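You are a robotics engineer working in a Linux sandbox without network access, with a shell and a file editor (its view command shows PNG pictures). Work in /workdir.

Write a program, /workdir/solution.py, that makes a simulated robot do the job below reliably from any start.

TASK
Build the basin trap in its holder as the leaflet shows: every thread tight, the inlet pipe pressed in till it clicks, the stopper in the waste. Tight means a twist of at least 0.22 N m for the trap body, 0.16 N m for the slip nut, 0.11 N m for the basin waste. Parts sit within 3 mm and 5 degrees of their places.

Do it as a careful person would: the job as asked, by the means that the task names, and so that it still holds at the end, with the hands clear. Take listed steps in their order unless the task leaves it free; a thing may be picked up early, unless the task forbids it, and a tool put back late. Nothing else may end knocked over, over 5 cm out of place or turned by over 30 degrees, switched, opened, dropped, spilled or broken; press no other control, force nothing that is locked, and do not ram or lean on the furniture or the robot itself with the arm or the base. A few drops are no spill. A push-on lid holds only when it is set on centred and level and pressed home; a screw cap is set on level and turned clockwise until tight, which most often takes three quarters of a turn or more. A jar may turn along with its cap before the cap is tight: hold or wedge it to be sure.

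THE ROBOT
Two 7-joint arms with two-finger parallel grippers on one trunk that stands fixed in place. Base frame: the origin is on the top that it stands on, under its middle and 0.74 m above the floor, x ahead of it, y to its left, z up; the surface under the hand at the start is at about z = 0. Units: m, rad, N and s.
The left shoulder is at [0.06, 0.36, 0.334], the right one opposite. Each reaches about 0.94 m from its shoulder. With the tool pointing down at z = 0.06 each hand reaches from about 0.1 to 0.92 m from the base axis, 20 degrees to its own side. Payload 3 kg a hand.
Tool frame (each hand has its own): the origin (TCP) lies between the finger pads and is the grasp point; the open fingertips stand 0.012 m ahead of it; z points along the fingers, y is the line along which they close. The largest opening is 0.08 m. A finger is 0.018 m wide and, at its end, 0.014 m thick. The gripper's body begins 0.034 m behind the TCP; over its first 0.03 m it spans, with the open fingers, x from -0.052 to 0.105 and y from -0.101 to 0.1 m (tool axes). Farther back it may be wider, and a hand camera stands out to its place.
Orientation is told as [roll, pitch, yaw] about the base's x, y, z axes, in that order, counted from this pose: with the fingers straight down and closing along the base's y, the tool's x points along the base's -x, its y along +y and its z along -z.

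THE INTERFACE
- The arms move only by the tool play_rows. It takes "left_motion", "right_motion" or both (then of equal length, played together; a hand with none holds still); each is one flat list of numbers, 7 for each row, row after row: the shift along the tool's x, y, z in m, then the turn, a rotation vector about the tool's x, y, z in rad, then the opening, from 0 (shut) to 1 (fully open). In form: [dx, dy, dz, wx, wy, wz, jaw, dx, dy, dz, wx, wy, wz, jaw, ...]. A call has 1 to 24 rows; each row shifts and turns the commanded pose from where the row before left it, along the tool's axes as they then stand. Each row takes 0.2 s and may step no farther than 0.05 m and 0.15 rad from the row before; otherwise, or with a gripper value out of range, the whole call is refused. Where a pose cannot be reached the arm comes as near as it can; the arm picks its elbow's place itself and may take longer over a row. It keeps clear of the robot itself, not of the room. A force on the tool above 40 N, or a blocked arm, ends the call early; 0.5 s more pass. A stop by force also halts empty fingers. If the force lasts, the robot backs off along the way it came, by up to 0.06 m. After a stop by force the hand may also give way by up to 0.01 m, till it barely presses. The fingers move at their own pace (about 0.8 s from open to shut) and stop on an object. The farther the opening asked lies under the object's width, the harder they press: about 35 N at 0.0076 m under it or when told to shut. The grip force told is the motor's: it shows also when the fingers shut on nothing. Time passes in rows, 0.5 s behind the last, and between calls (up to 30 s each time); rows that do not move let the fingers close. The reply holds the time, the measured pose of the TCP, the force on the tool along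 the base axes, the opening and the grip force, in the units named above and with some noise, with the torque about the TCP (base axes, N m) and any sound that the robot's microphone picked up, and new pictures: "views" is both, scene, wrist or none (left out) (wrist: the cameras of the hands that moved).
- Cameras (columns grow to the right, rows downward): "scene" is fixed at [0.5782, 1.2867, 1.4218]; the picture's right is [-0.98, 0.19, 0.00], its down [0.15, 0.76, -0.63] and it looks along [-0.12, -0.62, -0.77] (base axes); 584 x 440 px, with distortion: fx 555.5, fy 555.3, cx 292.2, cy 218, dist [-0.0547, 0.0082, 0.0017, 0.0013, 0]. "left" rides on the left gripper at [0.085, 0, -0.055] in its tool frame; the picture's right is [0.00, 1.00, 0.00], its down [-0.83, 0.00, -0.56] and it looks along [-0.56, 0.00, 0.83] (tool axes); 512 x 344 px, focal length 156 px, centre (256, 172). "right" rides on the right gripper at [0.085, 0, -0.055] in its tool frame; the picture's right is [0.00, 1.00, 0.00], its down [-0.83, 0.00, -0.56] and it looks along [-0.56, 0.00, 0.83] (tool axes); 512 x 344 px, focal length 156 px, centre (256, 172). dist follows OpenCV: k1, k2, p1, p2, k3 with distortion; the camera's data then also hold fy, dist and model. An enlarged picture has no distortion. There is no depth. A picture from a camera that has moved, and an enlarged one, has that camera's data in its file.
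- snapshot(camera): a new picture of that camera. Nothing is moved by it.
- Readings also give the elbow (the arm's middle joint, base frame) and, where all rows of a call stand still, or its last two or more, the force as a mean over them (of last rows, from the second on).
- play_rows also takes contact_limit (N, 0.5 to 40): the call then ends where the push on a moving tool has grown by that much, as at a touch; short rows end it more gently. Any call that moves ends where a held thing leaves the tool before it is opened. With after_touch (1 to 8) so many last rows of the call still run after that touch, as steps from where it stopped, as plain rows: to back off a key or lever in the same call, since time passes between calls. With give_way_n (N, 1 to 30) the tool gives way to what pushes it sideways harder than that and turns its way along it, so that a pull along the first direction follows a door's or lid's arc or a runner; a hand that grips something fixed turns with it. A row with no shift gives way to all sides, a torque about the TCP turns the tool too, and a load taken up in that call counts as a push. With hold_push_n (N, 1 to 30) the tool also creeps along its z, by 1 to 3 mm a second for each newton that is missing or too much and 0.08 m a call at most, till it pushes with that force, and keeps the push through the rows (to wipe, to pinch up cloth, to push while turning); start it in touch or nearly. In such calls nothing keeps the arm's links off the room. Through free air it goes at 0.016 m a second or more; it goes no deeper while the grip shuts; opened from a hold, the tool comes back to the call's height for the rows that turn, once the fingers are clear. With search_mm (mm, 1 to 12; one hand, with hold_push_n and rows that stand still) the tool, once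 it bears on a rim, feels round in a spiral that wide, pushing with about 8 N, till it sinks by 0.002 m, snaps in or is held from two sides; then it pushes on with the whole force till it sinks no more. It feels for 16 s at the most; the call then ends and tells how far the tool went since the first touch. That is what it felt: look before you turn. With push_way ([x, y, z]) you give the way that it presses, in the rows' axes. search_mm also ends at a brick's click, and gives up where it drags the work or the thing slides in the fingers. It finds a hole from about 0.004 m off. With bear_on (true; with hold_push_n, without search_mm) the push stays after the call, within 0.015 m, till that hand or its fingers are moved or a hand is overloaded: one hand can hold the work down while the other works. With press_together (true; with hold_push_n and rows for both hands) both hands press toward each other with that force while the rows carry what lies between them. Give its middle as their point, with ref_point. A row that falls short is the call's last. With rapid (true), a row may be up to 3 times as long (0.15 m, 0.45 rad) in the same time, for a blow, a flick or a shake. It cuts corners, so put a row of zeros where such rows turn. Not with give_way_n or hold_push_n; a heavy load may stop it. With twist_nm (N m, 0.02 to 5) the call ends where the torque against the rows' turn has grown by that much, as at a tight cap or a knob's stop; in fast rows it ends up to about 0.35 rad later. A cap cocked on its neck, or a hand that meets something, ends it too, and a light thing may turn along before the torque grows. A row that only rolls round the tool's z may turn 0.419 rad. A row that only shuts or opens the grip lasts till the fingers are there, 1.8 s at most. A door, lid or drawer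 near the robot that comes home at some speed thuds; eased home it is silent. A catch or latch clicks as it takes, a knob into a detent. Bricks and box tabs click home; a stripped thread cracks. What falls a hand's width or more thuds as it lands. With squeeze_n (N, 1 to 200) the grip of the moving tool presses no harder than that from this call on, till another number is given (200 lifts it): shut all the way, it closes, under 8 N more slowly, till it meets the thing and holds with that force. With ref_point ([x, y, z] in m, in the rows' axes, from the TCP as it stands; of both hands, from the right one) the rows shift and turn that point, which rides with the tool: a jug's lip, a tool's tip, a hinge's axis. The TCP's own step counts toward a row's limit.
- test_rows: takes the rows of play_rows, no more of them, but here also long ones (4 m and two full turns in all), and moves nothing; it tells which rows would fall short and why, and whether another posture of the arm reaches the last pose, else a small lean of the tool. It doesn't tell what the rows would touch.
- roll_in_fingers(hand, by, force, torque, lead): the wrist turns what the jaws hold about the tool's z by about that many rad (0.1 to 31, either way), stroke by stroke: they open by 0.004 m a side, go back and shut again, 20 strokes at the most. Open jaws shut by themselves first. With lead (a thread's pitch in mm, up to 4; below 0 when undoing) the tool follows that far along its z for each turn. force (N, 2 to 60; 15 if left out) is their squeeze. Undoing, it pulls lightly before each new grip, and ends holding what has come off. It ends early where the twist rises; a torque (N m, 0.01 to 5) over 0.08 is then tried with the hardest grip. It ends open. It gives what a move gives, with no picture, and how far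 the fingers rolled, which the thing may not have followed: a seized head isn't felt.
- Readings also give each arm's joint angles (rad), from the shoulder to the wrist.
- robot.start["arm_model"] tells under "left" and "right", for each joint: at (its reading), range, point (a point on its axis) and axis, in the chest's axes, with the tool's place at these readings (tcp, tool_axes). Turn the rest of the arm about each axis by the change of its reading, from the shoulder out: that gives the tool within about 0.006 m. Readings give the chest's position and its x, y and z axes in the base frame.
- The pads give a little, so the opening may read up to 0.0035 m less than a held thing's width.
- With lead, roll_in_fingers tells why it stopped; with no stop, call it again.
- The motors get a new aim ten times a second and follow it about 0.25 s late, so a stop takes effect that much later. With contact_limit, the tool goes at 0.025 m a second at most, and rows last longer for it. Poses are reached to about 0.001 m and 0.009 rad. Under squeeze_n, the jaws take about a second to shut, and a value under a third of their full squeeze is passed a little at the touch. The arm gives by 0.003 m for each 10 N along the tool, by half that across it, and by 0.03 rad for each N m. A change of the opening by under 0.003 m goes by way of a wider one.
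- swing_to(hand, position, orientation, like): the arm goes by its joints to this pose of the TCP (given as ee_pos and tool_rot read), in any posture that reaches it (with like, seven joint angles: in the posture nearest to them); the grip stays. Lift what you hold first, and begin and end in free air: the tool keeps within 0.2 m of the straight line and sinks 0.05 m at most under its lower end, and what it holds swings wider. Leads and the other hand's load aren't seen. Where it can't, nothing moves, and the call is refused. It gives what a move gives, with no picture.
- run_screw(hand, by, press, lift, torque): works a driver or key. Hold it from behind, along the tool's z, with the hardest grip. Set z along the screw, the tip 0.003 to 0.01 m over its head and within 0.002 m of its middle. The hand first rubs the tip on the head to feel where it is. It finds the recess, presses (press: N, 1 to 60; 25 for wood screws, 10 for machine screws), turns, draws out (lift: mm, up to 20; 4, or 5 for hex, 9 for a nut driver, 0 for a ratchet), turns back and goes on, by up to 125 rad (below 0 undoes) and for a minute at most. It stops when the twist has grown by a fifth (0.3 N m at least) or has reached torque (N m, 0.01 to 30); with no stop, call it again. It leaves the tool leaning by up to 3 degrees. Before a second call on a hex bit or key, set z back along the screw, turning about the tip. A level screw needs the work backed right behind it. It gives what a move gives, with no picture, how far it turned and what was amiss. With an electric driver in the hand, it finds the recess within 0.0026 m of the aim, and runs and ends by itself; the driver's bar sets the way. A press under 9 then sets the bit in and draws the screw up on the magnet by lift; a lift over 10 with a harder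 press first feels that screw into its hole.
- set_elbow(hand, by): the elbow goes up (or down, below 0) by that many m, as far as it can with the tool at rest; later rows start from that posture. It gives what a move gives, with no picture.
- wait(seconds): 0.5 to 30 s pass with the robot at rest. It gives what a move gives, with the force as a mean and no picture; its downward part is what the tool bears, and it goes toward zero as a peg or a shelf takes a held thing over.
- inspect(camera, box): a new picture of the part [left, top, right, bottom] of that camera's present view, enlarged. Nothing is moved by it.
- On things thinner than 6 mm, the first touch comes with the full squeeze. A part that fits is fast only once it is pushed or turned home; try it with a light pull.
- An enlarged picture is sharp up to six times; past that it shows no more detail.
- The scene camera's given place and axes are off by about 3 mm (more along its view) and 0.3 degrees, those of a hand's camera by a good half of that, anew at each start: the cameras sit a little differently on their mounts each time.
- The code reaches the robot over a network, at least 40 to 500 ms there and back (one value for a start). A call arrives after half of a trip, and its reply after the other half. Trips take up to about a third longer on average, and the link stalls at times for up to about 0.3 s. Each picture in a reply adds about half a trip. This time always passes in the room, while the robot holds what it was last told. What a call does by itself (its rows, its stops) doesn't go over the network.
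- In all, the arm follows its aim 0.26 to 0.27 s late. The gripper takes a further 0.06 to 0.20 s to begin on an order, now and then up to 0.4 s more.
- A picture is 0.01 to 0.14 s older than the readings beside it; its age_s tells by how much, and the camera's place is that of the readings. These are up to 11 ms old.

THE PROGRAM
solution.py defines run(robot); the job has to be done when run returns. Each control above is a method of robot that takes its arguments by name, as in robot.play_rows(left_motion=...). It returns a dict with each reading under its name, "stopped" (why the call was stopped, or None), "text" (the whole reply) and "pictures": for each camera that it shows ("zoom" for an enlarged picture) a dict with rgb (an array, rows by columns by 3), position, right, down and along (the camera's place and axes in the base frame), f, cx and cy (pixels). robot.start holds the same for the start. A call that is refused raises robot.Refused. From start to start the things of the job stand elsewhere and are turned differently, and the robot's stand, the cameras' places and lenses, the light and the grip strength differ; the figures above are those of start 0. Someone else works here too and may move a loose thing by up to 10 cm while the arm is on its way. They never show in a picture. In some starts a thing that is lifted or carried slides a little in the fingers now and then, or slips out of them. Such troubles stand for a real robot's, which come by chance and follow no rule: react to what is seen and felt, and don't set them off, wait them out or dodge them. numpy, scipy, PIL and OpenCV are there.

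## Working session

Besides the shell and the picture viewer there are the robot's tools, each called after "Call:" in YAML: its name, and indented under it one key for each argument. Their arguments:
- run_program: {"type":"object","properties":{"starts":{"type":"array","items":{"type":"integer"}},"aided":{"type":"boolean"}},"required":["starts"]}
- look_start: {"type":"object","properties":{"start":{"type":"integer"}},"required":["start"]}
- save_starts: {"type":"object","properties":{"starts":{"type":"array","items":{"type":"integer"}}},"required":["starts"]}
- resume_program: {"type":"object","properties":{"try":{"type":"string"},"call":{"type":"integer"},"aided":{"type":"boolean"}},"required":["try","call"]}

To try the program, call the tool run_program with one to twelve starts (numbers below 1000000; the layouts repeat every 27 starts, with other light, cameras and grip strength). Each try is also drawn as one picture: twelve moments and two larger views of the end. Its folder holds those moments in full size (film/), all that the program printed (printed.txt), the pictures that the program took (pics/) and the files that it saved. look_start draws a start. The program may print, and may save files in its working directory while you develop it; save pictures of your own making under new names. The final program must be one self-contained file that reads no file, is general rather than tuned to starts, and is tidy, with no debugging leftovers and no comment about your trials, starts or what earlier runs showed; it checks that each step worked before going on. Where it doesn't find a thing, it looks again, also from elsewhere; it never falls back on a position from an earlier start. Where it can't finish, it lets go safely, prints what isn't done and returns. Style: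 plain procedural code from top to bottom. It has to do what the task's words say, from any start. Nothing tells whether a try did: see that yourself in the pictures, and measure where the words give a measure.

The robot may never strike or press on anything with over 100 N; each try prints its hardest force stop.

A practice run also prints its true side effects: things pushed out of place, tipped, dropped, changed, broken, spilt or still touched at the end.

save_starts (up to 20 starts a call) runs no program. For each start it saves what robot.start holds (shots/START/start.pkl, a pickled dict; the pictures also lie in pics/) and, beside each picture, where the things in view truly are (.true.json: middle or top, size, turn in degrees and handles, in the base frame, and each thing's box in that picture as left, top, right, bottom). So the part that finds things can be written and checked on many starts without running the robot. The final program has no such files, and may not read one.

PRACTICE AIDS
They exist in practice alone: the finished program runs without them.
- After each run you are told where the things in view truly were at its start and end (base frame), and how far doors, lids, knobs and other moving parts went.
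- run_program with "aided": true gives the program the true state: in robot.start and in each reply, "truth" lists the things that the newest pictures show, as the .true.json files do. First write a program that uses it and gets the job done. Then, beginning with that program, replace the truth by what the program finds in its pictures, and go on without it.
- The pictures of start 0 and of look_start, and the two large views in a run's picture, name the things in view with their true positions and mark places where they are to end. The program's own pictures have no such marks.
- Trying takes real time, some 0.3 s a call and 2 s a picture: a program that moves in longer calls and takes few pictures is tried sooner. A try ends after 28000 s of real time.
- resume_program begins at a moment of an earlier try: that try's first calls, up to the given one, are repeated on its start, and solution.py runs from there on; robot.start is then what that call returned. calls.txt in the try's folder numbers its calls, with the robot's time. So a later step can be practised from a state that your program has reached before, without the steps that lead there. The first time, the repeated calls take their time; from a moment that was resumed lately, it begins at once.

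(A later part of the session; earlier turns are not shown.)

Call:
run_program:
  starts: [0,2,4,6,9,12]
  aided: true

```text
start 0: the program ran to its end; ended at 608 s after 319 calls; force stops 0; side effects: none; picture: runs/057_start0/film.png
truly, at the start (base frame, m): trap cup middle [0.477, 0.272, 0.026], turned -36.0 degrees; hair catcher middle [0.583, 0.419, 0.026], turned -76.0 degrees; cup seal middle [0.449, 0.478, 0.02], turned -145.0 degrees; dip pipe middle [0.386, 0.016, 0.055], turned 174.0 degrees; neck seal middle [0.388, 0.435, 0.021], turned -145.0 degrees; waste washer middle [0.33, 0.395, 0.02], turned -145.0 degrees; trap body middle [0.677, 0.303, 0.037], turned -110.0 degrees; inlet pipe middle [0.059, 0.113, 0.024], turned 59.0 degrees; basin waste middle [0.064, -0.092, 0.019], turned -30.0 degrees; trap leaflet middle [0.528, -0.077, 0.133], turned -139.0 degrees; seal board middle [0.392, 0.438, 0.009], turned -145.0 degrees
truly, at the end (base frame, m): trap cup middle [0.346, 0.149, 0.036], turned -74.0 degrees; hair catcher middle [0.347, 0.149, 0.049], turned -7.0 degrees; cup seal middle [0.346, 0.149, 0.052], turned -145.0 degrees; dip pipe middle [0.505, 0.086, 0.018], turned 153.0 degrees; neck seal middle [0.386, 0.434, 0.021], turned -145.0 degrees; waste washer middle [0.329, 0.394, 0.02], turned -145.0 degrees; waste stopper middle [0.162, 0.171, 0.014], turned -67.0 degrees; trap body middle [0.336, 0.14, 0.091], turned -139.0 degrees; slip nut middle [0.242, 0.067, 0.012], turned 93.0 degrees; inlet pipe middle [0.059, 0.113, 0.024], turned 59.0 degrees; basin waste middle [0.064, -0.092, 0.019], turned -30.0 degrees; trap leaflet middle [0.528, -0.077, 0.133], turned -139.0 degrees; seal board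 middle [0.39, 0.437, 0.009], turned -145.0 degrees
[85] Trying again: thrown trap cup
[96] Trying again: the trap cup is not home
[133] Trying again: thrown hair catcher
[148] Trying again: the hair catcher has tipped over on the trap
[233] Trying again: thrown trap body
[277] Trying again: thrown dip pipe
[288] Trying again: the dip pipe is not home
[299] Trying again: the dip pipe is not on the trap
[306] Trying again: no arm can reach the dip pipe
[312] Trying again: no arm can reach the dip pipe
[318] Trying again: no arm can reach the dip pipe
[318] Stopped: dev: too many tries. Not done: dip pipe, neck seal, slip nut, inlet pipe, waste washer, basin waste, waste stopper.
calls 319 time 608.0

start 2: the program ran to its end; ended at 1923 s after 999 calls; force stops 0; side effects: none; picture: runs/057_start2/film.png
truly, at the start (base frame, m): trap cup middle [0.419, 0.173, 0.026], turned 87.0 degrees; hair catcher middle [0.482, 0.262, 0.026], turned -72.0 degrees; cup seal middle [0.441, 0.442, 0.02], turned -137.0 degrees; dip pipe middle [0.188, -0.152, 0.055], turned -128.0 degrees; neck seal middle [0.386, 0.39, 0.021], turned -137.0 degrees; waste washer middle [0.335, 0.342, 0.02], turned -137.0 degrees; waste stopper middle [0.383, 0.018, 0.014], turned -104.0 degrees; trap body middle [0.69, 0.285, 0.037], turned -121.0 degrees; slip nut middle [0.201, 0.17, 0.012], turned -109.0 degrees; inlet pipe middle [0.081, 0.208, 0.024], turned -18.0 degrees; basin waste middle [0.238, 0.019, 0.019], turned 123.0 degrees; trap leaflet middle [0.583, -0.05, 0.133], turned -122.0 degrees; seal board middle [0.39, 0.394, 0.009], turned -137.0 degrees
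truly, at the end (base frame, m): trap cup middle [0.311, 0.113, 0.036], turned -77.0 degrees; hair catcher middle [0.311, 0.114, 0.049], turned 51.0 degrees; cup seal middle [0.311, 0.113, 0.052], turned 135.0 degrees; dip pipe middle [0.31, 0.113, 0.095], turned 150.0 degrees; waste washer middle [0.31, 0.113, 0.171], turned 104.0 degrees; waste stopper middle [0.31, 0.113, 0.215], turned -93.0 degrees; trap body middle [0.302, 0.104, 0.091], turned -134.0 degrees; slip nut middle [0.311, 0.113, 0.13], turned -47.0 degrees; inlet pipe middle [0.31, 0.113, 0.158], turned 145.0 degrees; basin waste middle [0.31, 0.113, 0.191], turned -141.0 degrees; trap leaflet middle [0.583, -0.05, 0.133], turned -122.0 degrees; seal board middle [0.39, 0.394, 0.009], turned -137.0 degrees
[59] Trying again: thrown trap cup
[70] Trying again: the trap cup has tipped over on the trap
[135] Trying again: thrown hair catcher
[150] Trying again: the hair catcher has tipped over on the trap
[242] Trying again: thrown trap body
[246] Trying again: the trap body is not on the trap
[342] Trying again: thrown dip pipe
[356] Trying again: the dip pipe has tipped over on the trap
[450] Trying again: thrown slip nut
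[459] Trying again: the slip nut is not on the trap
[639] Trying again: thrown inlet pipe
[648] Trying again: the inlet pipe is not on the trap
[800] Trying again: thrown basin waste
[810] Trying again: the basin waste has tipped over on the trap
[939] Trying again: thrown waste stopper
[949] Trying again: the waste stopper has tipped over on the trap
calls 999 time 1922.9

start 4: the program ran to its end; ended at 564 s after 330 calls; force stops 0; side effects: none; picture: runs/057_start4/film.png
truly, at the start (base frame, m): trap cup middle [0.421, 0.164, 0.026], turned 29.0 degrees; hair catcher middle [0.435, 0.345, 0.026], turned 145.0 degrees; cup seal middle [0.308, 0.361, 0.02], turned -91.0 degrees; dip pipe middle [0.476, -0.215, 0.055], turned 15.0 degrees; neck seal middle [0.307, 0.286, 0.021], turned -91.0 degrees; waste washer middle [0.306, 0.216, 0.02], turned -91.0 degrees; waste stopper middle [0.191, -0.164, 0.014], turned 73.0 degrees; trap body middle [0.449, 0.491, 0.037], turned 88.0 degrees; slip nut middle [0.289, -0.073, 0.012], turned -95.0 degrees; inlet pipe middle [0.327, -0.167, 0.024], turned -111.0 degrees; basin waste middle [0.184, -0.037, 0.019], turned -168.0 degrees; seal board middle [0.307, 0.291, 0.009], turned -91.0 degrees; trap leaflet middle [0.648, 0.13, 0.133], turned -110.0 degrees
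truly, at the end (base frame, m): trap cup middle [0.34, 0.05, 0.036], turned 31.0 degrees; hair catcher middle [0.34, 0.05, 0.049], turned 132.0 degrees; cup seal middle [0.34, 0.049, 0.052], turned -61.0 degrees; dip pipe middle [0.084, 0.24, 0.018], turned -54.0 degrees; neck seal middle [0.307, 0.286, 0.021], turned -91.0 degrees; waste washer middle [0.306, 0.216, 0.02], turned -91.0 degrees; waste stopper middle [0.191, -0.164, 0.014], turned 73.0 degrees; trap body middle [0.341, 0.037, 0.091], turned -84.0 degrees; slip nut middle [0.289, -0.073, 0.012], turned -95.0 degrees; inlet pipe middle [0.327, -0.167, 0.024], turned -111.0 degrees; basin waste middle [0.183, -0.037, 0.019], turned -168.0 degrees; seal board middle [0.307, 0.291, 0.009], turned -91.0 degrees
[59] Trying again: thrown trap cup
[70] Trying again: the trap cup is not home
[105] Trying again: thrown hair catcher
[179] Trying again: thrown trap body
[190] Trying again: the trap body is not home
[244] Trying again: thrown dip pipe
[251] Trying again: the fingers do not get round the dip pipe
[262] Trying again: the dip pipe is not on the trap
[280] Trying again: no arm can reach the dip pipe
[309] Trying again: no arm can reach the dip pipe
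[329] Trying again: no arm can reach the dip pipe
[329] Stopped: dev: too many tries. Not done: dip pipe, neck seal, slip nut, inlet pipe, waste washer, basin waste, waste stopper.
calls 330 time 564.1

start 6: the program ran to its end; ended at 250 s after 167 calls; force stops 0; side effects: none; picture: runs/057_start6/film.png
truly, at the start (base frame, m): trap cup middle [0.455, 0.194, 0.026], turned 44.0 degrees; hair catcher middle [0.086, 0.241, 0.026], turned -72.0 degrees; cup seal middle [0.317, 0.426, 0.02], turned -105.0 degrees; dip pipe middle [0.289, -0.094, 0.055], turned 32.0 degrees; neck seal middle [0.299, 0.354, 0.021], turned -105.0 degrees; waste washer middle [0.281, 0.286, 0.02], turned -105.0 degrees; waste stopper middle [0.34, 0.03, 0.014], turned 95.0 degrees; trap body middle [0.431, 0.561, 0.037], turned 75.0 degrees; slip nut middle [0.185, 0.174, 0.012], turned -122.0 degrees; inlet pipe middle [0.473, 0.009, 0.024], turned 90.0 degrees; basin waste middle [0.107, 0.078, 0.019], turned -122.0 degrees; seal board middle [0.3, 0.358, 0.009], turned -105.0 degrees; trap leaflet middle [0.651, 0.222, 0.133], turned -81.0 degrees
truly, at the end (base frame, m): trap cup middle [0.34, 0.15, 0.036], turned -91.0 degrees; hair catcher middle [0.273, 0.778, 0.026], turned -45.0 degrees; cup seal middle [0.317, 0.426, 0.02], turned -105.0 degrees; dip pipe middle [0.289, -0.094, 0.055], turned 32.0 degrees; neck seal middle [0.299, 0.354, 0.021], turned -105.0 degrees; waste washer middle [0.281, 0.286, 0.02], turned -105.0 degrees; waste stopper middle [0.34, 0.03, 0.014], turned 95.0 degrees; trap body middle [0.431, 0.561, 0.037], turned 75.0 degrees; slip nut middle [0.185, 0.174, 0.012], turned -122.0 degrees; inlet pipe middle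 [0.473, 0.009, 0.024], turned 90.0 degrees; basin waste middle [0.107, 0.078, 0.019], turned -122.0 degrees; seal board middle [0.3, 0.358, 0.009], turned -105.0 degrees
[60] Trying again: thrown trap cup
[70] Trying again: the trap cup has tipped over on the trap
[151] Trying again: the left arm cannot swing there: it found no way there; nothing moved
[151] Trying again: the left arm cannot swing there: it found no way there; nothing moved
[152] Trying again: the left arm cannot swing there: it found no way there; nothing moved
[153] Trying again: the left arm cannot swing there: it found no way there; nothing moved
[154] Trying again: the left arm cannot swing there: it found no way there; nothing moved
[155] Trying again: the left arm cannot swing there: it found no way there; nothing moved
[155] Stopped: dev: too many tries. Not done: hair catcher, cup seal, trap body, dip pipe, neck seal, slip nut, inlet pipe, waste washer, basin waste, waste stopper.
[157] Letting go where the hand is: the left arm cannot swing there: it found no way there; nothing moved
calls 160 time 249.8

start 9: the program ran to its end; ended at 564 s after 343 calls; force stops 0; side effects: none; picture: runs/057_start9/film.png
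truly, at the start (base frame, m): trap cup middle [0.197, 0.065, 0.026], turned -43.0 degrees; hair catcher middle [0.34, 0.501, 0.026], turned -18.0 degrees; cup seal middle [0.306, 0.32, 0.02], turned -80.0 degrees; dip pipe middle [0.325, -0.125, 0.055], turned -84.0 degrees; neck seal middle [0.319, 0.246, 0.021], turned -80.0 degrees; waste washer middle [0.33, 0.177, 0.02], turned -80.0 degrees; waste stopper middle [0.164, 0.227, 0.014], turned 78.0 degrees; trap body middle [0.481, 0.302, 0.037], turned 80.0 degrees; slip nut middle [0.456, -0.071, 0.012], turned 53.0 degrees; inlet pipe middle [0.453, -0.199, 0.024], turned -72.0 degrees; basin waste middle [0.173, -0.106, 0.019], turned -32.0 degrees; trap leaflet middle [0.627, -0.031, 0.133], turned -97.0 degrees; seal board middle [0.318, 0.25, 0.009], turned -80.0 degrees
truly, at the end (base frame, m): trap cup middle [0.34, 0.05, 0.036], turned -150.0 degrees; hair catcher middle [0.341, 0.05, 0.049], turned -142.0 degrees; cup seal middle [0.34, 0.051, 0.052], turned -138.0 degrees; dip pipe middle [0.355, -0.232, 0.018], turned -34.0 degrees; neck seal middle [0.319, 0.246, 0.021], turned -80.0 degrees; waste washer middle [0.33, 0.177, 0.02], turned -80.0 degrees; trap body middle [0.426, -0.23, 0.026], turned -19.0 degrees; slip nut middle [0.456, -0.071, 0.012], turned 53.0 degrees; inlet pipe middle [0.467, -0.197, 0.024], turned -69.0 degrees; basin waste middle [0.173, -0.106, 0.019], turned -32.0 degrees; trap leaflet middle [0.627, -0.031, 0.133], turned -97.0 degrees
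[59] Trying again: thrown trap cup
[69] Trying again: the trap cup has tipped over on the trap
[145] Trying again: thrown hair catcher
[155] Trying again: the hair catcher has tipped over on the trap
[260] Trying again: thrown trap body
[273] Trying again: the trap body is not home
[278] Trying again: the trap body is not on the trap
[306] Trying again: no arm can reach the trap body
[325] Trying again: no arm can reach the trap body
[342] Trying again: no arm can reach the trap body
[342] Stopped: dev: too many tries. Not done: trap body, dip pipe, neck seal, slip nut, inlet pipe, waste washer, basin waste, waste stopper.
calls 343 time 563.6

start 12: the program ran to its end; ended at 277 s after 185 calls; force stops 0; side effects: none; picture: runs/057_start12/film.png
truly, at the start (base frame, m): trap cup middle [0.599, 0.159, 0.026], turned 37.0 degrees; hair catcher middle [0.394, 0.096, 0.026], turned 41.0 degrees; cup seal middle [0.389, 0.411, 0.02], turned -104.0 degrees; dip pipe middle [0.061, -0.123, 0.055], turned -34.0 degrees; neck seal middle [0.371, 0.338, 0.021], turned -104.0 degrees; waste washer middle [0.354, 0.27, 0.02], turned -104.0 degrees; waste stopper middle [0.188, -0.001, 0.014], turned 65.0 degrees; trap body middle [0.458, 0.184, 0.037], turned 117.0 degrees; slip nut middle [0.169, 0.158, 0.012], turned -128.0 degrees; inlet pipe middle [0.18, -0.098, 0.024], turned -121.0 degrees; basin waste middle [0.272, -0.07, 0.019], turned 21.0 degrees; trap leaflet middle [0.49, -0.166, 0.133], turned -149.0 degrees; seal board middle [0.372, 0.343, 0.009], turned -104.0 degrees
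truly, at the end (base frame, m): trap cup middle [0.275, 0.078, 0.036], turned -15.0 degrees; hair catcher middle [0.276, 0.078, 0.049], turned 50.0 degrees; cup seal middle [0.276, 0.078, 0.052], turned -163.0 degrees; dip pipe middle [0.061, -0.123, 0.055], turned -34.0 degrees; neck seal middle [0.371, 0.338, 0.021], turned -104.0 degrees; waste washer middle [0.354, 0.27, 0.02], turned -104.0 degrees; waste stopper middle [0.188, -0.001, 0.014], turned 66.0 degrees; trap body middle [0.208, -0.032, 0.032], turned 15.0 degrees; slip nut middle [0.169, 0.158, 0.012], turned -128.0 degrees; inlet pipe middle [0.161, -0.119, 0.02], turned -99.0 degrees; basin waste middle [0.272, -0.07, 0.019], turned 21.0 degrees; seal board middle [0.372, 0.343, 0.009], turned -104.0 degrees; trap leaflet middle [0.49, -0.166, 0.133], turned -149.0 degrees
[64] Trying again: thrown trap cup
[90] Trying again: thrown hair catcher
[149] Trying again: thrown trap body
[160] Trying again: the trap body is not home
[166] Trying again: the trap body is not on the trap
[172] Trying again: no arm can reach the trap body
[178] Trying again: no arm can reach the trap body
[184] Trying again: no arm can reach the trap body
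[184] Stopped: dev: too many tries. Not done: trap body, dip pipe, neck seal, slip nut, inlet pipe, waste washer, basin waste, waste stopper.
calls 185 time 277.0
```

```bash
cd /workdir; cat lg.sh; ./lg.sh 057_start6 108 160 330
```

```text
#!/bin/bash
# lg.sh RUN from to [width]
awk -v a=$2 -v b=$3 '/^[0-9]+ /{n=$1} n>=a && n<=b' /workdir/runs/$1/log.txt | grep -v '^   yaws' | sed 's/STOP stopped in row/STOP/; s/play_rows/pr/; s/contact_limit/cl/' | cut -c1-${4:-150}
108 t=-1.0 inspect r {'box': [178, 122, 336, 228]}  pic#26   
   fit trap cup q=0.88 foot [0.3404 0.15   0.0095] moved [0.3 0.1 1. ] tilt=0.008 err_mm=[ 0.4  0.  -0.5] 
   on_trap trap cup -0.00022526572505371785
PRINT Done: trap cup
== build_in hair catcher
   grasp hair catcher left cost=11.70 angles [-0.     1.25  -1.309] q [ 1.33  0.43 -0.    2.72  0.02  1.24 -0.  ]
109 t=168.0 swing_to r   -> [ 0.5201 -0.1231  0.2737] op=0.0798 F=[0.7, 0.1, -0.5]   
110 t=169.9 swing_to r   -> [ 0.4564 -0.3999  0.3978] op=0.0798 F=[0.3, 0.6, -0.4]   
111 t=171.0 wait l {'seconds': 0.5}  -> [0.5755 0.4109 0.3458] op=0.0801 F=[-1.1, 0.4, -0.8]   
112 t=173.4 swing_to l   -> [0.4511 0.2049 0.206 ] op=0.0801 F=[-0.2, 0.2, 0.8]   
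113 t=175.3 swing_to l   -> [0.2488 0.1428 0.1198] op=0.0801 F=[-0.1, 0.3, 0.4]   
114 t=177.6 swing_to l   -> [0.0933 0.2168 0.093 ] op=0.0801 F=[0.7, 0.9, 0.2]   
115 t=178.8 wait l {'seconds': 0.5}  -> [0.0933 0.2169 0.093 ] op=0.0801 F=[0.2, 0.5, 0.5]   
116 t=180.0 pr l  x2 d=[0. 0. 0.] w=0.00 jaw=0.064 -> [0.0933 0.2169 0.0929] op=0.0639 F=[0.0, 0.4, 0.1]   
117 t=-1.0 inspect l {'box': [199, 185, 310, 260]}  pic#27   
   fit hair catcher q=0.92 foot [0.0863 0.2402 0.    ] moved [0.1 0.2 0. ] tilt=0.000 err_mm=[ 0.3 -0.8  0. ] 
118 t=182.0 pr l {'cl': 6} x1 d=[-19.2  -0.8  19.6] w=-0.00 jaw=0.064 -> [0.0907 0.2297 0.068 ] op=0.0639 F=[-0.2, 0.2, 0.4]   
119 t=183.2 pr l {'cl': 6} x1 d=[-7.2 -1.5  9.9] w=0.00 jaw=0.064 -> [0.0876 0.2356 0.0588] op=0.0639 F=[0.6, 0.2, 1.0]   
120 t=184.1 pr l {'cl': 6} x1 d=[-4.7 -0.   6.5] w=0.00 jaw=0.064 -> [0.0865 0.2394 0.0513] op=0.0639 F=[-0.8, -0.1, -0.4]   
121 t=186.4 pr l {'squeeze_n': 20} x2 d=[0. 0. 0.] w=0.00 jaw=0.000 -> [0.0865 0.2395 0.0513] op=0.0391 F=[-1.2, 0.0, 0.4]   
122 t=187.4 pr l  x2 d=[ 39.9   0.4 -43.5] w=0.00 jaw=0.000 -> [0.0927 0.2123 0.1027] op=0.0391 F=[0.0, 0.6, -0.6]   
123 t=-1.0 inspect l {'box': [152, 179, 358, 318]}  pic#28   
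   fit hair catcher q=0.96 foot [0.0926 0.2128 0.051 ] moved [-0.  -0.  -0.4] tilt=0.009 err_mm=[ 0.6 -1.2  0. ] 
   setdown [0.225 0.57  0.   ] tilt=0.00 cost=1.19 angles [-0.001   1.2566  1.0465]
124 t=190.2 swing_to l   -> [0.1738 0.1932 0.1276] op=0.0391 F=[1.5, -0.4, -0.3]   
125 t=191.9 swing_to l   -> [0.268  0.2237 0.1603] op=0.0391 F=[-0.5, -0.2, -0.8]   
126 t=193.5 swing_to l   -> [0.3456 0.3094 0.2006] op=0.0391 F=[0.4, -0.9, 0.5]   
127 t=195.2 swing_to l   -> [0.324  0.4599 0.1613] op=0.0391 F=[0.2, -0.5, -0.6]   
128 t=196.7 swing_to l   -> [0.2258 0.5713 0.1215] op=0.0391 F=[-0.4, -0.1, -0.1]   
129 t=197.9 wait l {'seconds': 0.5}  -> [0.2255 0.5704 0.1214] op=0.0391 F=[0.7, 1.2, -0.5]   
130 t=-1.0 inspect l {'box': [153, 179, 357, 317]}  pic#29   
   fit hair catcher q=0.96 foot [0.225  0.5707 0.0697] moved [ 0.1  1.1 -0.1] tilt=0.006 err_mm=[ 1.   1.7 -0.3] 
131 t=200.6 pr l {'cl': 6} x2 d=[-43.3  -0.3  14.7] w=0.00 jaw=0.000 -> [0.2266 0.5694 0.0758] op=0.0391 F=[-0.2, -0.1, 0.4]   
132 t=201.8 pr l {'cl': 6} x1 d=[-12.3   1.3   4.3] w=-0.00 jaw=0.000 -> [0.2254 0.569  0.063 ] op=0.0391 F=[-0.1, -0.6, -1.1]   
133 t=202.7 pr l {'cl': 6} x1 d=[-7.1  0.4  1.7] w=0.00 jaw=0.000 -> [0.2256 0.5705 0.0553] op=0.0391 F=[0.3, 0.4, -0.4]   
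134 t=204.6 pr l {'hold_push_n': 2} x6 d=[0. 0. 0.] w=0.00 jaw=0.000 -> [0.2256 0.5703 0.0533] op=0.0391 F=[-0.3, -0.3, 0.3]   
135 t=206.0 pr l  x2 d=[0. 0. 0.] w=0.00 jaw=0.080 -> [0.2256 0.5703 0.0533] op=0.0801 F=[0.0, -0.9, 0.1]   
136 t=207.3 pr l  x3 d=[ 64.8   0.1 -21. ] w=0.00 jaw=0.080 -> [0.2245 0.5706 0.1214] op=0.0801 F=[-0.7, 0.8, 0.4]   
   grasp hair catcher left cost=4.02 angles [ 0.      0.     -2.3562] q [-1.1   0.32  0.29  2.58  2.8  -0.27  0.3 ]
137 t=209.4 swing_to l   -> [0.351  0.599  0.1233] op=0.0801 F=[-0.1, -0.4, -1.0]   
138 t=210.9 swing_to l   -> [0.4351 0.6787 0.1662] op=0.0801 F=[-0.1, 0.9, 0.1]   
139 t=212.3 swing_to l   -> [0.4497 0.7684 0.2227] op=0.0801 F=[0.2, 0.3, -0.3]   
140 t=213.8 swing_to l   -> [0.3859 0.7724 0.1663] op=0.0801 F=[-0.2, 0.8, 0.4]   
141 t=215.2 swing_to l   -> [0.2967 0.7038 0.1132] op=0.0801 F=[-0.1, 0.7, 0.5]   
142 t=216.6 swing_to l   -> [0.2256 0.5703 0.1024] op=0.0801 F=[0.3, -0.5, -0.2]   
143 t=217.8 wait l {'seconds': 0.5}  -> [0.2257 0.5705 0.1022] op=0.0801 F=[0.3, -0.7, -0.4]   
144 t=219.4 pr l  x2 d=[0. 0. 0.] w=0.00 jaw=0.064 -> [0.2257 0.5705 0.1022] op=0.0641 F=[0.2, 0.3, 0.4]   
145 t=-1.0 inspect l {'box': [172, 109, 336, 219]}  pic#30   
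   fallen hair catcher q=0.95 mid [0.2239 0.5687 0.0259] axis [0. 0. 1.] TRUE {'centre': [0.224, 0.569, 0.026], 'size': [0.04, 0.04, 0.052], 'yaw': 63.0, 'tilt': 0, 'foot_top_z': [0.0, 0.052]}
   fit hair catcher q=0.93 foot [0.224  0.5688 0.    ] moved [0.2 0.2 0. ] tilt=0.000 err_mm=[ 0.  -0.2  0. ] 
146 t=222.0 pr l {'cl': 6} x2 d=[-2.3 -0.  30.2] w=0.00 jaw=0.064 -> [0.2227 0.5695 0.0728] op=0.0641 F=[-0.4, 0.6, -0.2]   
147 t=223.3 pr l {'cl': 6} x1 d=[ 0.5  1.4 13.8] w=0.00 jaw=0.064 -> [0.225  0.5681 0.0589] op=0.0641 F=[-0.2, 0.1, 0.8]   
148 t=224.2 pr l {'cl': 6} x1 d=[-0.2 -1.2  6.9] w=0.00 jaw=0.064 -> [0.2244 0.569  0.0516] op=0.0641 F=[0.1, -0.4, -0.4]   
149 t=226.4 pr l {'squeeze_n': 20} x2 d=[0. 0. 0.] w=0.00 jaw=0.000 -> [0.2243 0.5689 0.0516] op=0.0388 F=[-0.3, -0.4, -0.5]   
150 t=227.7 pr l  x3 d=[ -0.1   0.3 -60.6] w=0.00 jaw=0.000 -> [0.2244 0.5683 0.112 ] op=0.0388 F=[0.2, -0.2, -0.3]   
151 t=229.7 swing_to l   -> [0.2798 0.6374 0.1381] op=0.0388 F=[0.2, 0.0, 0.6]   
151 swing_to REFUSED it found no way there; nothing moved {'hand': 'left', 'position': [0.3944650560790165, 0.6276913067349887, 0.19569346035521495], 'orientation': [-0.3416070531578464, -0.42976419370279983, 1.3335639668485513], 'like': [-0.864566875588675, -0.10164840274138859, 0.44542414097587796, 2.6954098894012857, 1.674182
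PRINT Trying again: the left arm cannot swing there: it found no way there; nothing moved
== put_on left hair catcher
151 swing_to REFUSED it found no way there; nothing moved {'hand': 'left', 'position': [0.3783715251134052, 0.6467209600774096, 0.20931374589246454], 'orientation': [-0.40813095076234196, -0.41051267435966143, 1.5752882519919265], 'like': [-0.9814780537924008, -0.13790777993015807, 0.5266162878824957, 2.7046762843244276, 1.67091
PRINT Trying again: the left arm cannot swing there: it found no way there; nothing moved
152 t=-1.0 inspect l {'box': [160, 139, 349, 265]}  pic#31   
   fit hair catcher q=0.94 foot [0.2861 0.6536 0.0892] moved [-0.7  0.3 -0.3] tilt=0.334 err_mm=[3.1 8.6 8.2] 
   setdown [0.255  0.6149 0.    ] tilt=0.00 cost=1.18 angles [ 0.     0.    -1.309]
152 swing_to REFUSED it found no way there; nothing moved {'hand': 'left', 'position': [0.28789245674082425, 0.6847186333905153, 0.1502022307708084], 'orientation': [-0.2708434400232488, -0.3274636672117601, 1.6603452478250338], 'like': [-1.2154764951628125, -0.013538001655271775, 0.5370091028202199, 2.7368117810412818, 1.653017
PRINT Trying again: the left arm cannot swing there: it found no way there; nothing moved
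153 t=-1.0 inspect l {'box': [161, 139, 349, 265]}  pic#32   
   fit hair catcher q=0.93 foot [0.2859 0.6537 0.089 ] moved [-0.2  0.1 -0.2] tilt=0.334 err_mm=[2.9 8.7 8. ] 
   setdown [0.255  0.6149 0.    ] tilt=0.00 cost=1.18 angles [ 0.     0.    -1.309]
153 swing_to REFUSED it found no way there; nothing moved {'hand': 'left', 'position': [0.34259651508081435, 0.6984707546249933, 0.19390975324381188], 'orientation': [-0.3819902483563842, -0.3921860668476458, 1.7799202942218357], 'like': [-1.180126953502231, -0.02779292098395203, 0.593607941986192, 2.64148271235546, 1.6625263961
PRINT Trying again: the left arm cannot swing there: it found no way there; nothing moved
154 t=-1.0 inspect l {'box': [161, 140, 348, 265]}  pic#33   
   fit hair catcher q=0.93 foot [0.2858 0.6539 0.0889] moved [-0.1  0.2 -0.1] tilt=0.333 err_mm=[2.8 8.9 7.9] 
   setdown [0.255  0.6149 0.0001] tilt=0.00 cost=1.18 angles [ 0.      0.     -1.5708]
154 swing_to REFUSED it found no way there; nothing moved {'hand': 'left', 'position': [0.30028446791719426, 0.6985191505980842, 0.1885441689956271], 'orientation': [-0.3046385683205104, -0.4259428275551973, 1.5964534367444378], 'like': [-1.2051548450409422, -0.11128737280558705, 0.5292173388305628, 2.7312180871332705, 1.6521816
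PRINT Trying again: the left arm cannot swing there: it found no way there; nothing moved
155 t=-1.0 inspect l {'box': [161, 140, 348, 265]}  pic#34   
   fit hair catcher q=0.93 foot [0.2858 0.6538 0.0889] moved [-0.1 -0.  -0.1] tilt=0.333 err_mm=[2.8 8.8 7.9] 
   setdown [0.255  0.6149 0.    ] tilt=0.00 cost=1.18 angles [ 0.      0.     -1.5708]
155 swing_to REFUSED it found no way there; nothing moved {'hand': 'left', 'position': [0.3209661259307013, 0.69085718913637, 0.15786187193367884], 'orientation': [-0.2896804632843055, -0.35401442369303093, 1.6425466965779554], 'like': [-1.215890524118696, 0.03758880804086712, 0.5851383836663226, 2.6507849678740136, 1.7202930007
PRINT Trying again: the left arm cannot swing there: it found no way there; nothing moved
PRINT Stopped: dev: too many tries. Not done: hair catcher, cup seal, trap body, dip pipe, neck seal, slip nut, inlet pipe, waste washer, basin waste, waste stopper.
156 t=-1.0 inspect l {'box': [161, 140, 348, 265]}  pic#35   
   fit hair catcher q=0.93 foot [0.2858 0.6539 0.0889] moved [-0.  0. -0.] tilt=0.333 err_mm=[2.8 8.9 7.9] 
   setdown [0.255 0.615 0.   ] tilt=0.00 cost=1.18 angles [ 0.     0.    -1.309]
157 t=238.1 swing_to l   -> [0.2637 0.735  0.2352] op=0.0388 F=[0.1, -0.3, -0.6]   
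157 swing_to REFUSED it found no way there; nothing moved {'hand': 'left', 'position': [0.24325440212038563, 0.7917132587828734, 0.3520041683474061], 'orientation': [-0.021659082447390787, -0.888958677536088, 1.264677427394747], 'like': [-1.0698037548804267, -0.3562251932549037, 0.19109673910634142, 2.687834427654068, 1.38575704
PRINT Letting go where the hand is: the left arm cannot swing there: it found no way there; nothing moved
158 t=247.2 pr l {'cl': 4} x7 d=[ 89.3  70.6 156.4] w=0.00 jaw=0.000 -> [0.2634 0.7336 0.0518] op=0.0385 F=[-0.1, -0.7, -0.1] STOP 7 (left hand): the force on the tool changed by as much as was asked; the commanded pose now lies on the row's line, as far along as the tool got  
159 t=248.7 pr l  x2 d=[0. 0. 0.] w=0.00 jaw=0.080 -> [0.2636 0.7334 0.0517] op=0.0794 F=[-0.4, 0.6, 0.3]   
160 t=249.8 pr l  x2 d=[-27.7 -21.8 -48.5] w=0.00 jaw=0.080 -> [0.2631 0.7337 0.1126] op=0.0794 F=[-0.1, -0.6, -0.8]   
```

```bash
cd /workdir; ./lg.sh 057_start0 274 319 230; echo; ./lg.sh 057_start4 240 282 230
```

```text
274 t=506.1 pr r  x2 d=[0. 0. 0.] w=0.00 jaw=0.080 -> [0.3411 0.1519 0.2481] op=0.0801 F=[0.4, -0.9, -0.8]  HEARD thud 
275 t=508.0 wait r {'seconds': 1}  -> [0.3411 0.1519 0.2481] op=0.0801 F=[-0.1, -0.4, -0.2]   
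276 t=509.0 pr r  x1 d=[  0.1  -0.1 -30. ] w=0.00 jaw=0.080 -> [0.3412 0.1515 0.2786] op=0.0801 F=[-0.3, -0.8, -0.4]   
277 t=510.1 pr r  x1 d=[ 2.5 -5.5  0.5] w=0.00 jaw=0.080 -> [0.3472 0.1511 0.2782] op=0.0801 F=[0.1, -0.3, 0.5]   
PRINT Trying again: thrown dip pipe
278 t=511.3 pr r  x2 d=[0. 0. 0.] w=0.00 jaw=0.080 -> [0.3473 0.1511 0.2781] op=0.0801 F=[-0.2, -0.3, 0.5]   
== secure right dip pipe
279 t=-1.0 inspect r {'box': [192, 86, 321, 173]}  pic#45   
   fit dip pipe q=0.63 foot [0.3502 0.1527 0.0498] moved [ 2.   6.6 14.2] tilt=0.149 err_mm=[-154.8   66.7   54.8] 
   tipped dip pipe q=0.65 mid [0.3512 0.1474 0.1419] tilt 93
   on_trap dip pipe 0.013083881280898036
   TRUE 279 dip pipe 0.0131 tilt 9 {'centre': [0.505, 0.086, 0.018], 'tilt': 88}
280 t=526.4 swing_to r   -> [0.3497 0.1533 0.1986] op=0.0801 F=[0.1, -0.7, -1.3]   
281 t=527.7 wait r {'seconds': 0.5}  -> [0.3506 0.1531 0.1999] op=0.0801 F=[0.4, 0.0, 0.0]   
282 t=530.0 pr r  x2 d=[0. 0. 0.] w=0.00 jaw=0.057 -> [0.3506 0.153  0.1997] op=0.0571 F=[0.3, -0.4, -0.7]   
283 t=531.0 pr r  x1 d=[-0.  -0.  -0.1] w=0.00 jaw=0.057 -> [0.3506 0.153  0.1997] op=0.0571 F=[0.9, -0.4, -0.1]   
284 t=-1.0 inspect r {'box': [162, 95, 350, 222]}  pic#46   
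   fit dip pipe q=0.70 foot [0.3474 0.1493 0.042 ] moved [-0.8 -1.4  5.9] tilt=0.148 err_mm=[-157.6   63.3   47. ] 
   tipped dip pipe q=0.59 mid [0.3442 0.1394 0.1001] tilt 170
   on_trap dip pipe 0.005308694030146206
   TRUE 284 dip pipe 0.0053 tilt 9 {'centre': [0.505, 0.086, 0.018], 'tilt': 88}
285 t=546.1 pr r {'cl': 6} x2 d=[19.5  3.  32.8] w=-0.00 jaw=0.057 -> [0.3468 0.1331 0.1668] op=0.0571 F=[0.0, 1.1, -0.8]   
286 t=547.4 pr r {'cl': 6} x1 d=[-0.4 -0.8 12.9] w=-0.00 jaw=0.057 -> [0.348  0.134  0.1533] op=0.0571 F=[-1.1, -0.4, 0.9]   
287 t=548.5 pr r {'cl': 6} x1 d=[0.4 0.4 6.4] w=0.01 jaw=0.057 -> [0.3482 0.1342 0.1475] op=0.0571 F=[0.4, 0.5, 0.6]   
288 t=551.4 pr r {'squeeze_n': 25} x2 d=[0. 0. 0.] w=0.00 jaw=0.000 -> [0.348  0.1343 0.1471] op=0.0000 F=[0.5, -0.3, -0.1]   
PRINT Trying again: the dip pipe is not home
289 t=553.0 pr r  x2 d=[0. 0. 0.] w=0.00 jaw=0.057 -> [0.3481 0.1342 0.1471] op=0.0560 F=[0.3, 0.2, 0.2]   
290 t=554.4 pr r  x2 d=[ -0.1   0.3 -44.9] w=0.00 jaw=0.057 -> [0.3463 0.133  0.192 ] op=0.0560 F=[-0.2, -0.2, 0.3]   
== secure right dip pipe
291 t=555.5 pr r  x1 d=[-0.  0. -0.] w=0.00 jaw=0.057 -> [0.3463 0.1332 0.1921] op=0.0560 F=[0.6, -0.4, 0.3]   
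292 t=-1.0 inspect r {'box': [158, 110, 348, 238]}  pic#47   
   fit dip pipe q=0.57 foot [0.3466 0.1471 0.0399] moved [-0.3 -3.7  3.8] tilt=0.139 err_mm=[-158.4   61.1   44.9] 
   tipped dip pipe q=0.81 mid [0.3464 0.1376 0.0887] tilt 178
   on_trap dip pipe 0.1047142083643144
   TRUE 292 dip pipe 0.1047 tilt 178 {'centre': [0.505, 0.086, 0.018], 'tilt': 88}
293 t=569.6 swing_to r   -> [0.3467 0.1376 0.1839] op=0.0560 F=[0.7, 0.3, 0.1]   
294 t=570.9 wait r {'seconds': 0.5}  -> [0.3466 0.1375 0.1839] op=0.0560 F=[0.4, -0.2, -0.2]   
295 t=572.4 pr r  x2 d=[0. 0. 0.] w=0.00 jaw=0.080 -> [0.3466 0.1375 0.1838] op=0.0799 F=[0.4, -0.3, -0.3]   
296 t=574.1 pr r {'cl': 3} x1 d=[ 0.   0.2 22.8] w=-0.00 jaw=0.080 -> [0.3449 0.137  0.1613] op=0.0799 F=[-0.5, -0.4, 0.1]   
297 t=575.5 pr r {'cl': 3} x1 d=[-0.6 -1.5 13.3] w=-0.00 jaw=0.080 -> [0.3456 0.138  0.1479] op=0.0799 F=[-0.5, 1.0, 0.1]   
298 t=576.6 pr r {'cl': 3} x1 d=[ 0.4 -0.8  6.9] w=-0.00 jaw=0.080 -> [0.3477 0.1377 0.1413] op=0.0799 F=[0.5, -0.5, 0.2]   
299 t=580.3 pr r {'squeeze_n': 25} x2 d=[0. 0. 0.] w=0.00 jaw=0.000 -> [0.3472 0.1375 0.1409] op=0.0000 F=[-0.4, 0.3, -0.4]   
PRINT Trying again: the dip pipe is not on the trap
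300 t=581.9 pr r  x2 d=[0. 0. 0.] w=0.00 jaw=0.057 -> [0.3473 0.1375 0.1408] op=0.0563 F=[-0.6, -0.1, 0.0]   
301 t=583.2 pr r  x2 d=[  0.3   0.1 -43.4] w=0.00 jaw=0.057 -> [0.3493 0.137  0.1845] op=0.0563 F=[-1.2, -0.4, -0.7]   
302 t=585.0 swing_to r   -> [0.3474 0.148  0.3298] op=0.0563 F=[0.8, -0.5, -0.2]   
303 t=586.4 wait r {'seconds': 0.5}  -> [0.3476 0.148  0.3296] op=0.0563 F=[0.1, 0.2, 0.1]   
304 t=-1.0 snapshot r   pic#48   
305 t=-1.0 inspect r {'box': [141, 10, 372, 166]}  pic#49   
306 t=-1.0 inspect r {'box': [87, 0, 298, 141]}  pic#50   
   fallen dip pipe q=0.72 mid [0.5073 0.0839 0.0154] axis [ 0.82  0.57 -0.02] TRUE {'centre': [0.505, 0.086, 0.018], 'size': [0.039, 0.039, 0.11], 'yaw': 153.0, 'tilt': 88, 'foot_top_z': [-0.005, 0.041]}
PRINT Trying again: no arm can reach the dip pipe
307 t=591.4 pr r  x2 d=[0. 0. 0.] w=0.00 jaw=0.057 -> [0.3476 0.148  0.3297] op=0.0563 F=[0.3, -0.2, -0.6]   
308 t=593.1 swing_to r   -> [0.4622 0.0527 0.3301] op=0.0563 F=[-0.1, -1.0, 0.4]   
309 t=594.4 wait r {'seconds': 0.5}  -> [0.4621 0.0528 0.3301] op=0.0563 F=[0.5, -0.5, 0.4]   
310 t=-1.0 snapshot r   pic#51   
311 t=-1.0 inspect r {'box': [140, 9, 372, 165]}  pic#52   
312 t=-1.0 inspect r {'box': [179, 78, 294, 156]}  pic#53   
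   fallen dip pipe q=0.89 mid [0.5057 0.0839 0.0181] axis [-0.82 -0.57  0.06] TRUE {'centre': [0.505, 0.086, 0.018], 'size': [0.039, 0.039, 0.11], 'yaw': 153.0, 'tilt': 88, 'foot_top_z': [-0.005, 0.041]}
PRINT Trying again: no arm can reach the dip pipe
313 t=599.6 pr r  x2 d=[0. 0. 0.] w=0.00 jaw=0.057 -> [0.4621 0.0528 0.3301] op=0.0563 F=[0.0, 0.6, -0.7]   
314 t=601.5 swing_to r   -> [0.5508 0.1162 0.3303] op=0.0563 F=[0.8, 1.1, -0.9]   
315 t=602.9 wait r {'seconds': 0.5}  -> [0.5507 0.1158 0.3302] op=0.0563 F=[-0.1, -1.6, 0.3]   
316 t=-1.0 snapshot r   pic#54   
317 t=-1.0 inspect r {'box': [139, 9, 371, 165]}  pic#55   
318 t=-1.0 inspect r {'box': [191, 23, 343, 125]}  pic#56   
   fallen dip pipe q=0.88 mid [0.5048 0.0841 0.018 ] axis [-0.82 -0.57  0.05] TRUE {'centre': [0.505, 0.086, 0.018], 'size': [0.039, 0.039, 0.11], 'yaw': 153.0, 'tilt': 88, 'foot_top_z': [-0.005, 0.041]}
PRINT Trying again: no arm can reach the dip pipe
PRINT Stopped: dev: too many tries. Not done: dip pipe, neck seal, slip nut, inlet pipe, waste washer, basin waste, waste stopper.
319 t=608.0 pr r  x2 d=[ -0.2  -0.1 -60. ] w=0.00 jaw=0.057 -> [0.5513 0.1176 0.3923] op=0.0563 F=[-0.8, -0.1, -0.4]   

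240 t=389.4 pr l  x1 d=[17.4  0.5 11.1] w=0.00 jaw=0.000 -> [0.3559 0.057  0.2456] op=0.0316 F=[-0.1, 0.3, 0.5]   
241 t=390.9 pr l  x2 d=[0. 0. 0.] w=0.00 jaw=0.080 -> [0.356  0.0579 0.245 ] op=0.0803 F=[-0.9, 0.1, -0.3]  HEARD thud 
242 t=392.4 wait l {'seconds': 1}  -> [0.356  0.0579 0.245 ] op=0.0803 F=[-0.5, 0.1, 0.4]   
243 t=393.2 pr l  x1 d=[ -3.8  -0.1 -29.8] w=0.00 jaw=0.080 -> [0.356  0.0574 0.2757] op=0.0803 F=[-0.3, 1.2, 0.0]   
244 t=394.0 pr l  x1 d=[-16.4  -1.5   2.8] w=-0.00 jaw=0.080 -> [0.3399 0.0506 0.2746] op=0.0803 F=[0.2, 1.1, 0.2]   
PRINT Trying again: thrown dip pipe
245 t=395.0 pr l  x2 d=[0. 0. 0.] w=0.00 jaw=0.080 -> [0.3398 0.0505 0.2744] op=0.0803 F=[0.1, -0.1, -0.1]   
== secure left dip pipe
246 t=-1.0 inspect l {'box': [190, 91, 321, 179]}  pic#48   
   fit dip pipe q=0.73 foot [0.3414 0.0459 0.0508] moved [-0.1 -5.6 14.7] tilt=0.146 err_mm=[ 257.4 -194.1   62.8] 
   tipped dip pipe q=0.59 mid [0.3453 0.0494 0.1327] tilt 94
   on_trap dip pipe 0.01398040669548134
   TRUE 246 dip pipe 0.014 tilt 8 {'centre': [0.084, 0.24, 0.018], 'tilt': 88}
247 t=409.6 swing_to l   -> [0.341  0.046  0.2009] op=0.0803 F=[-0.4, -0.8, 0.3]   
248 t=410.7 wait l {'seconds': 0.5}  -> [0.3411 0.0461 0.2011] op=0.0803 F=[0.0, -0.6, -0.6]   
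249 t=412.3 pr l  x2 d=[0. 0. 0.] w=0.00 jaw=0.057 -> [0.341  0.0461 0.201 ] op=0.0560 F=[0.2, 0.1, 0.7]   
250 t=-1.0 inspect l {'box': [167, 101, 345, 221]}  pic#49   
   fit dip pipe q=0.57 foot [0.3391 0.05   0.0404] moved [-1.3  2.1  1.8] tilt=0.148 err_mm=[ 255.1 -190.    52.4] 
   tipped dip pipe q=0.75 mid [0.339  0.0569 0.1011] tilt 162
   on_trap dip pipe 0.1198356338732155
   TRUE 250 dip pipe 0.1198 tilt 162 {'centre': [0.084, 0.24, 0.018], 'tilt': 88}
251 t=428.1 pr l {'cl': 6} x5 d=[ -8.6 -15.  128.4] w=0.00 jaw=0.057 -> [0.3314 0.0476 0.1273] op=0.0560 F=[-0.4, 0.1, 1.5] STOP 4 (left hand): the force on the tool changed by as much as was asked; the commanded pose now lies on 
PRINT Trying again: the fingers do not get round the dip pipe
252 t=429.1 pr l  x2 d=[0. 0. 0.] w=0.00 jaw=0.057 -> [0.3307 0.0481 0.1274] op=0.0560 F=[-1.3, 0.3, 0.2]   
253 t=430.3 pr l  x3 d=[ -0.2  -0.1 -70.9] w=0.00 jaw=0.057 -> [0.3312 0.0478 0.1969] op=0.0560 F=[0.2, 0.3, -0.9]   
== secure left dip pipe
254 t=431.1 pr l  x1 d=[-0.  -0.  -1.4] w=0.00 jaw=0.057 -> [0.3314 0.0477 0.199 ] op=0.0560 F=[-0.2, 0.1, -0.3]   
255 t=-1.0 inspect l {'box': [169, 94, 353, 218]}  pic#50   
   fit dip pipe q=0.62 foot [0.3384 0.0487 0.0386] moved [-3.1 -2.2  2.5] tilt=0.141 err_mm=[ 254.4 -191.3   50.6] 
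   tipped dip pipe q=0.70 mid [0.3367 0.0554 0.1003] tilt 161
   on_trap dip pipe 0.1190198658466621
   TRUE 255 dip pipe 0.119 tilt 161 {'centre': [0.084, 0.24, 0.018], 'tilt': 88}
256 t=444.1 swing_to l   -> [0.3368 0.0551 0.1975] op=0.0560 F=[0.2, 0.7, 0.8]   
257 t=445.2 wait l {'seconds': 0.5}  -> [0.3368 0.0552 0.1974] op=0.0560 F=[0.1, 0.2, 0.1]   
258 t=446.4 pr l  x2 d=[0. 0. 0.] w=0.00 jaw=0.080 -> [0.3368 0.0552 0.1974] op=0.0798 F=[-0.5, 0.3, -0.8]   
259 t=448.4 pr l {'cl': 3} x2 d=[-0.1 -0.2 36.4] w=0.00 jaw=0.080 -> [0.3365 0.0554 0.1607] op=0.0798 F=[0.6, -0.4, 0.3]   
260 t=449.5 pr l {'cl': 3} x1 d=[ 0.2  0.1 12.7] w=-0.00 jaw=0.080 -> [0.3367 0.0545 0.148 ] op=0.0798 F=[-0.1, -1.0, -0.1]   
261 t=450.4 pr l {'cl': 3} x1 d=[ 0.4 -0.9  7. ] w=0.00 jaw=0.080 -> [0.3376 0.0556 0.1414] op=0.0798 F=[0.2, 0.3, 0.5]   
262 t=453.6 pr l {'squeeze_n': 25} x2 d=[0. 0. 0.] w=0.00 jaw=0.000 -> [0.3368 0.0555 0.1412] op=0.0000 F=[0.0, -0.7, -0.3]   
PRINT Trying again: the dip pipe is not on the trap
263 t=455.4 pr l  x2 d=[0. 0. 0.] w=0.00 jaw=0.057 -> [0.3368 0.0555 0.1411] op=0.0574 F=[0.2, 0.1, 0.1]   
264 t=456.4 pr l  x2 d=[ -0.3  -0.1 -56.3] w=0.00 jaw=0.057 -> [0.3377 0.0562 0.1993] op=0.0574 F=[0.4, 0.4, 0.5]   
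265 t=457.8 swing_to l   -> [0.3396 0.0496 0.33  ] op=0.0574 F=[0.2, -0.5, 0.7]   
266 t=458.8 wait l {'seconds': 0.5}  -> [0.3395 0.0497 0.3299] op=0.0574 F=[-0.4, -0.7, 0.8]   
267 t=-1.0 snapshot l   pic#51   
268 t=-1.0 inspect l {'box': [141, 14, 368, 166]}  pic#52   
269 t=-1.0 inspect l {'box': [100, 127, 186, 185]}  pic#53   
   fallen dip pipe q=0.50 mid [0.0895 0.2381 0.0256] axis [-0.85 -0.5  -0.18] TRUE {'centre': [0.084, 0.24, 0.018], 'size': [0.039, 0.039, 0.11], 'yaw': -54.0, 'tilt': 88, 'foot_top_z': [-0.012, 0.047]}
270 t=-1.0 inspect l {'box': [4, 0, 183, 120]}  pic#54   
   fallen dip pipe q=0.07 mid [0.2951 0.3423 0.0152] axis [ 0.99  0.05 -0.09] TRUE {'centre': [0.084, 0.24, 0.018], 'size': [0.039, 0.039, 0.11], 'yaw': -54.0, 'tilt': 88, 'foot_top_z': [-0.012, 0.047]}
271 t=-1.0 inspect l {'box': [267, 0, 453, 124]}  pic#55   
   fallen dip pipe q=0.22 mid [ 0.538  -0.0481  0.0254] axis [ 0.83 -0.53 -0.19] TRUE {'centre': [0.084, 0.24, 0.018], 'size': [0.039, 0.039, 0.11], 'yaw': -54.0, 'tilt': 88, 'foot_top_z': [-0.012, 0.047]}
272 t=-1.0 inspect l {'box': [100, 42, 239, 135]}  pic#56   
   fallen dip pipe q=0.09 mid [0.2885 0.2348 0.0157] axis [-0.02 -1.   -0.04] TRUE {'centre': [0.084, 0.24, 0.018], 'size': [0.039, 0.039, 0.11], 'yaw': -54.0, 'tilt': 88, 'foot_top_z': [-0.012, 0.047]}
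   NOT found dip pipe [ 0.084  0.24  -0.012]
273 t=467.8 swing_to l   -> [0.3395 0.0496 0.3297] op=0.0574 F=[0.5, -0.8, 0.2]   
274 t=468.9 wait l {'seconds': 0.5}  -> [0.3395 0.0496 0.3298] op=0.0574 F=[0.8, 0.2, 0.3]   
275 t=-1.0 snapshot l   pic#57   
276 t=-1.0 inspect l {'box': [141, 14, 367, 166]}  pic#58   
277 t=-1.0 inspect l {'box': [201, 179, 286, 236]}  pic#59   
   fallen dip pipe q=0.58 mid [0.0814 0.2434 0.0137] axis [-0.78 -0.63 -0.02] TRUE {'centre': [0.084, 0.24, 0.018], 'size': [0.039, 0.039, 0.11], 'yaw': -54.0, 'tilt': 88, 'foot_top_z': [-0.012, 0.047]}
278 t=-1.0 inspect l {'box': [120, 149, 205, 206]}  pic#60   
   fallen dip pipe q=0.16 mid [0.2947 0.3805 0.0138] axis [ 0.99 -0.11 -0.06] TRUE {'centre': [0.084, 0.24, 0.018], 'size': [0.039, 0.039, 0.11], 'yaw': -54.0, 'tilt': 88, 'foot_top_z': [-0.012, 0.047]}
279 t=-1.0 inspect l {'box': [157, 140, 242, 198]}  pic#61   
   fallen dip pipe q=0.12 mid [0.2921 0.2861 0.0301] axis [-0.01  0.98 -0.2 ] TRUE {'centre': [0.084, 0.24, 0.018], 'size': [0.039, 0.039, 0.11], 'yaw': -54.0, 'tilt': 88, 'foot_top_z': [-0.012, 0.047]}
280 t=-1.0 inspect l {'box': [367, 102, 467, 169]}  pic#62   
   fallen dip pipe q=0.23 mid [ 0.0894 -0.2859  0.0253] axis [ 0.48 -0.85 -0.2 ] TRUE {'centre': [0.084, 0.24, 0.018], 'size': [0.039, 0.039, 0.11], 'yaw': -54.0, 'tilt': 88, 'foot_top_z': [-0.012, 0.047]}
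PRINT Trying again: no arm can reach the dip pipe
281 t=478.4 pr l  x2 d=[0. 0. 0.] w=0.00 jaw=0.057 -> [0.3395 0.0496 0.3298] op=0.0574 F=[-0.9, -0.4, -0.6]   
282 t=480.6 swing_to l   -> [0.4965 0.1915 0.3411] op=0.0574 F=[0.4, 1.0, -0.3]   
```

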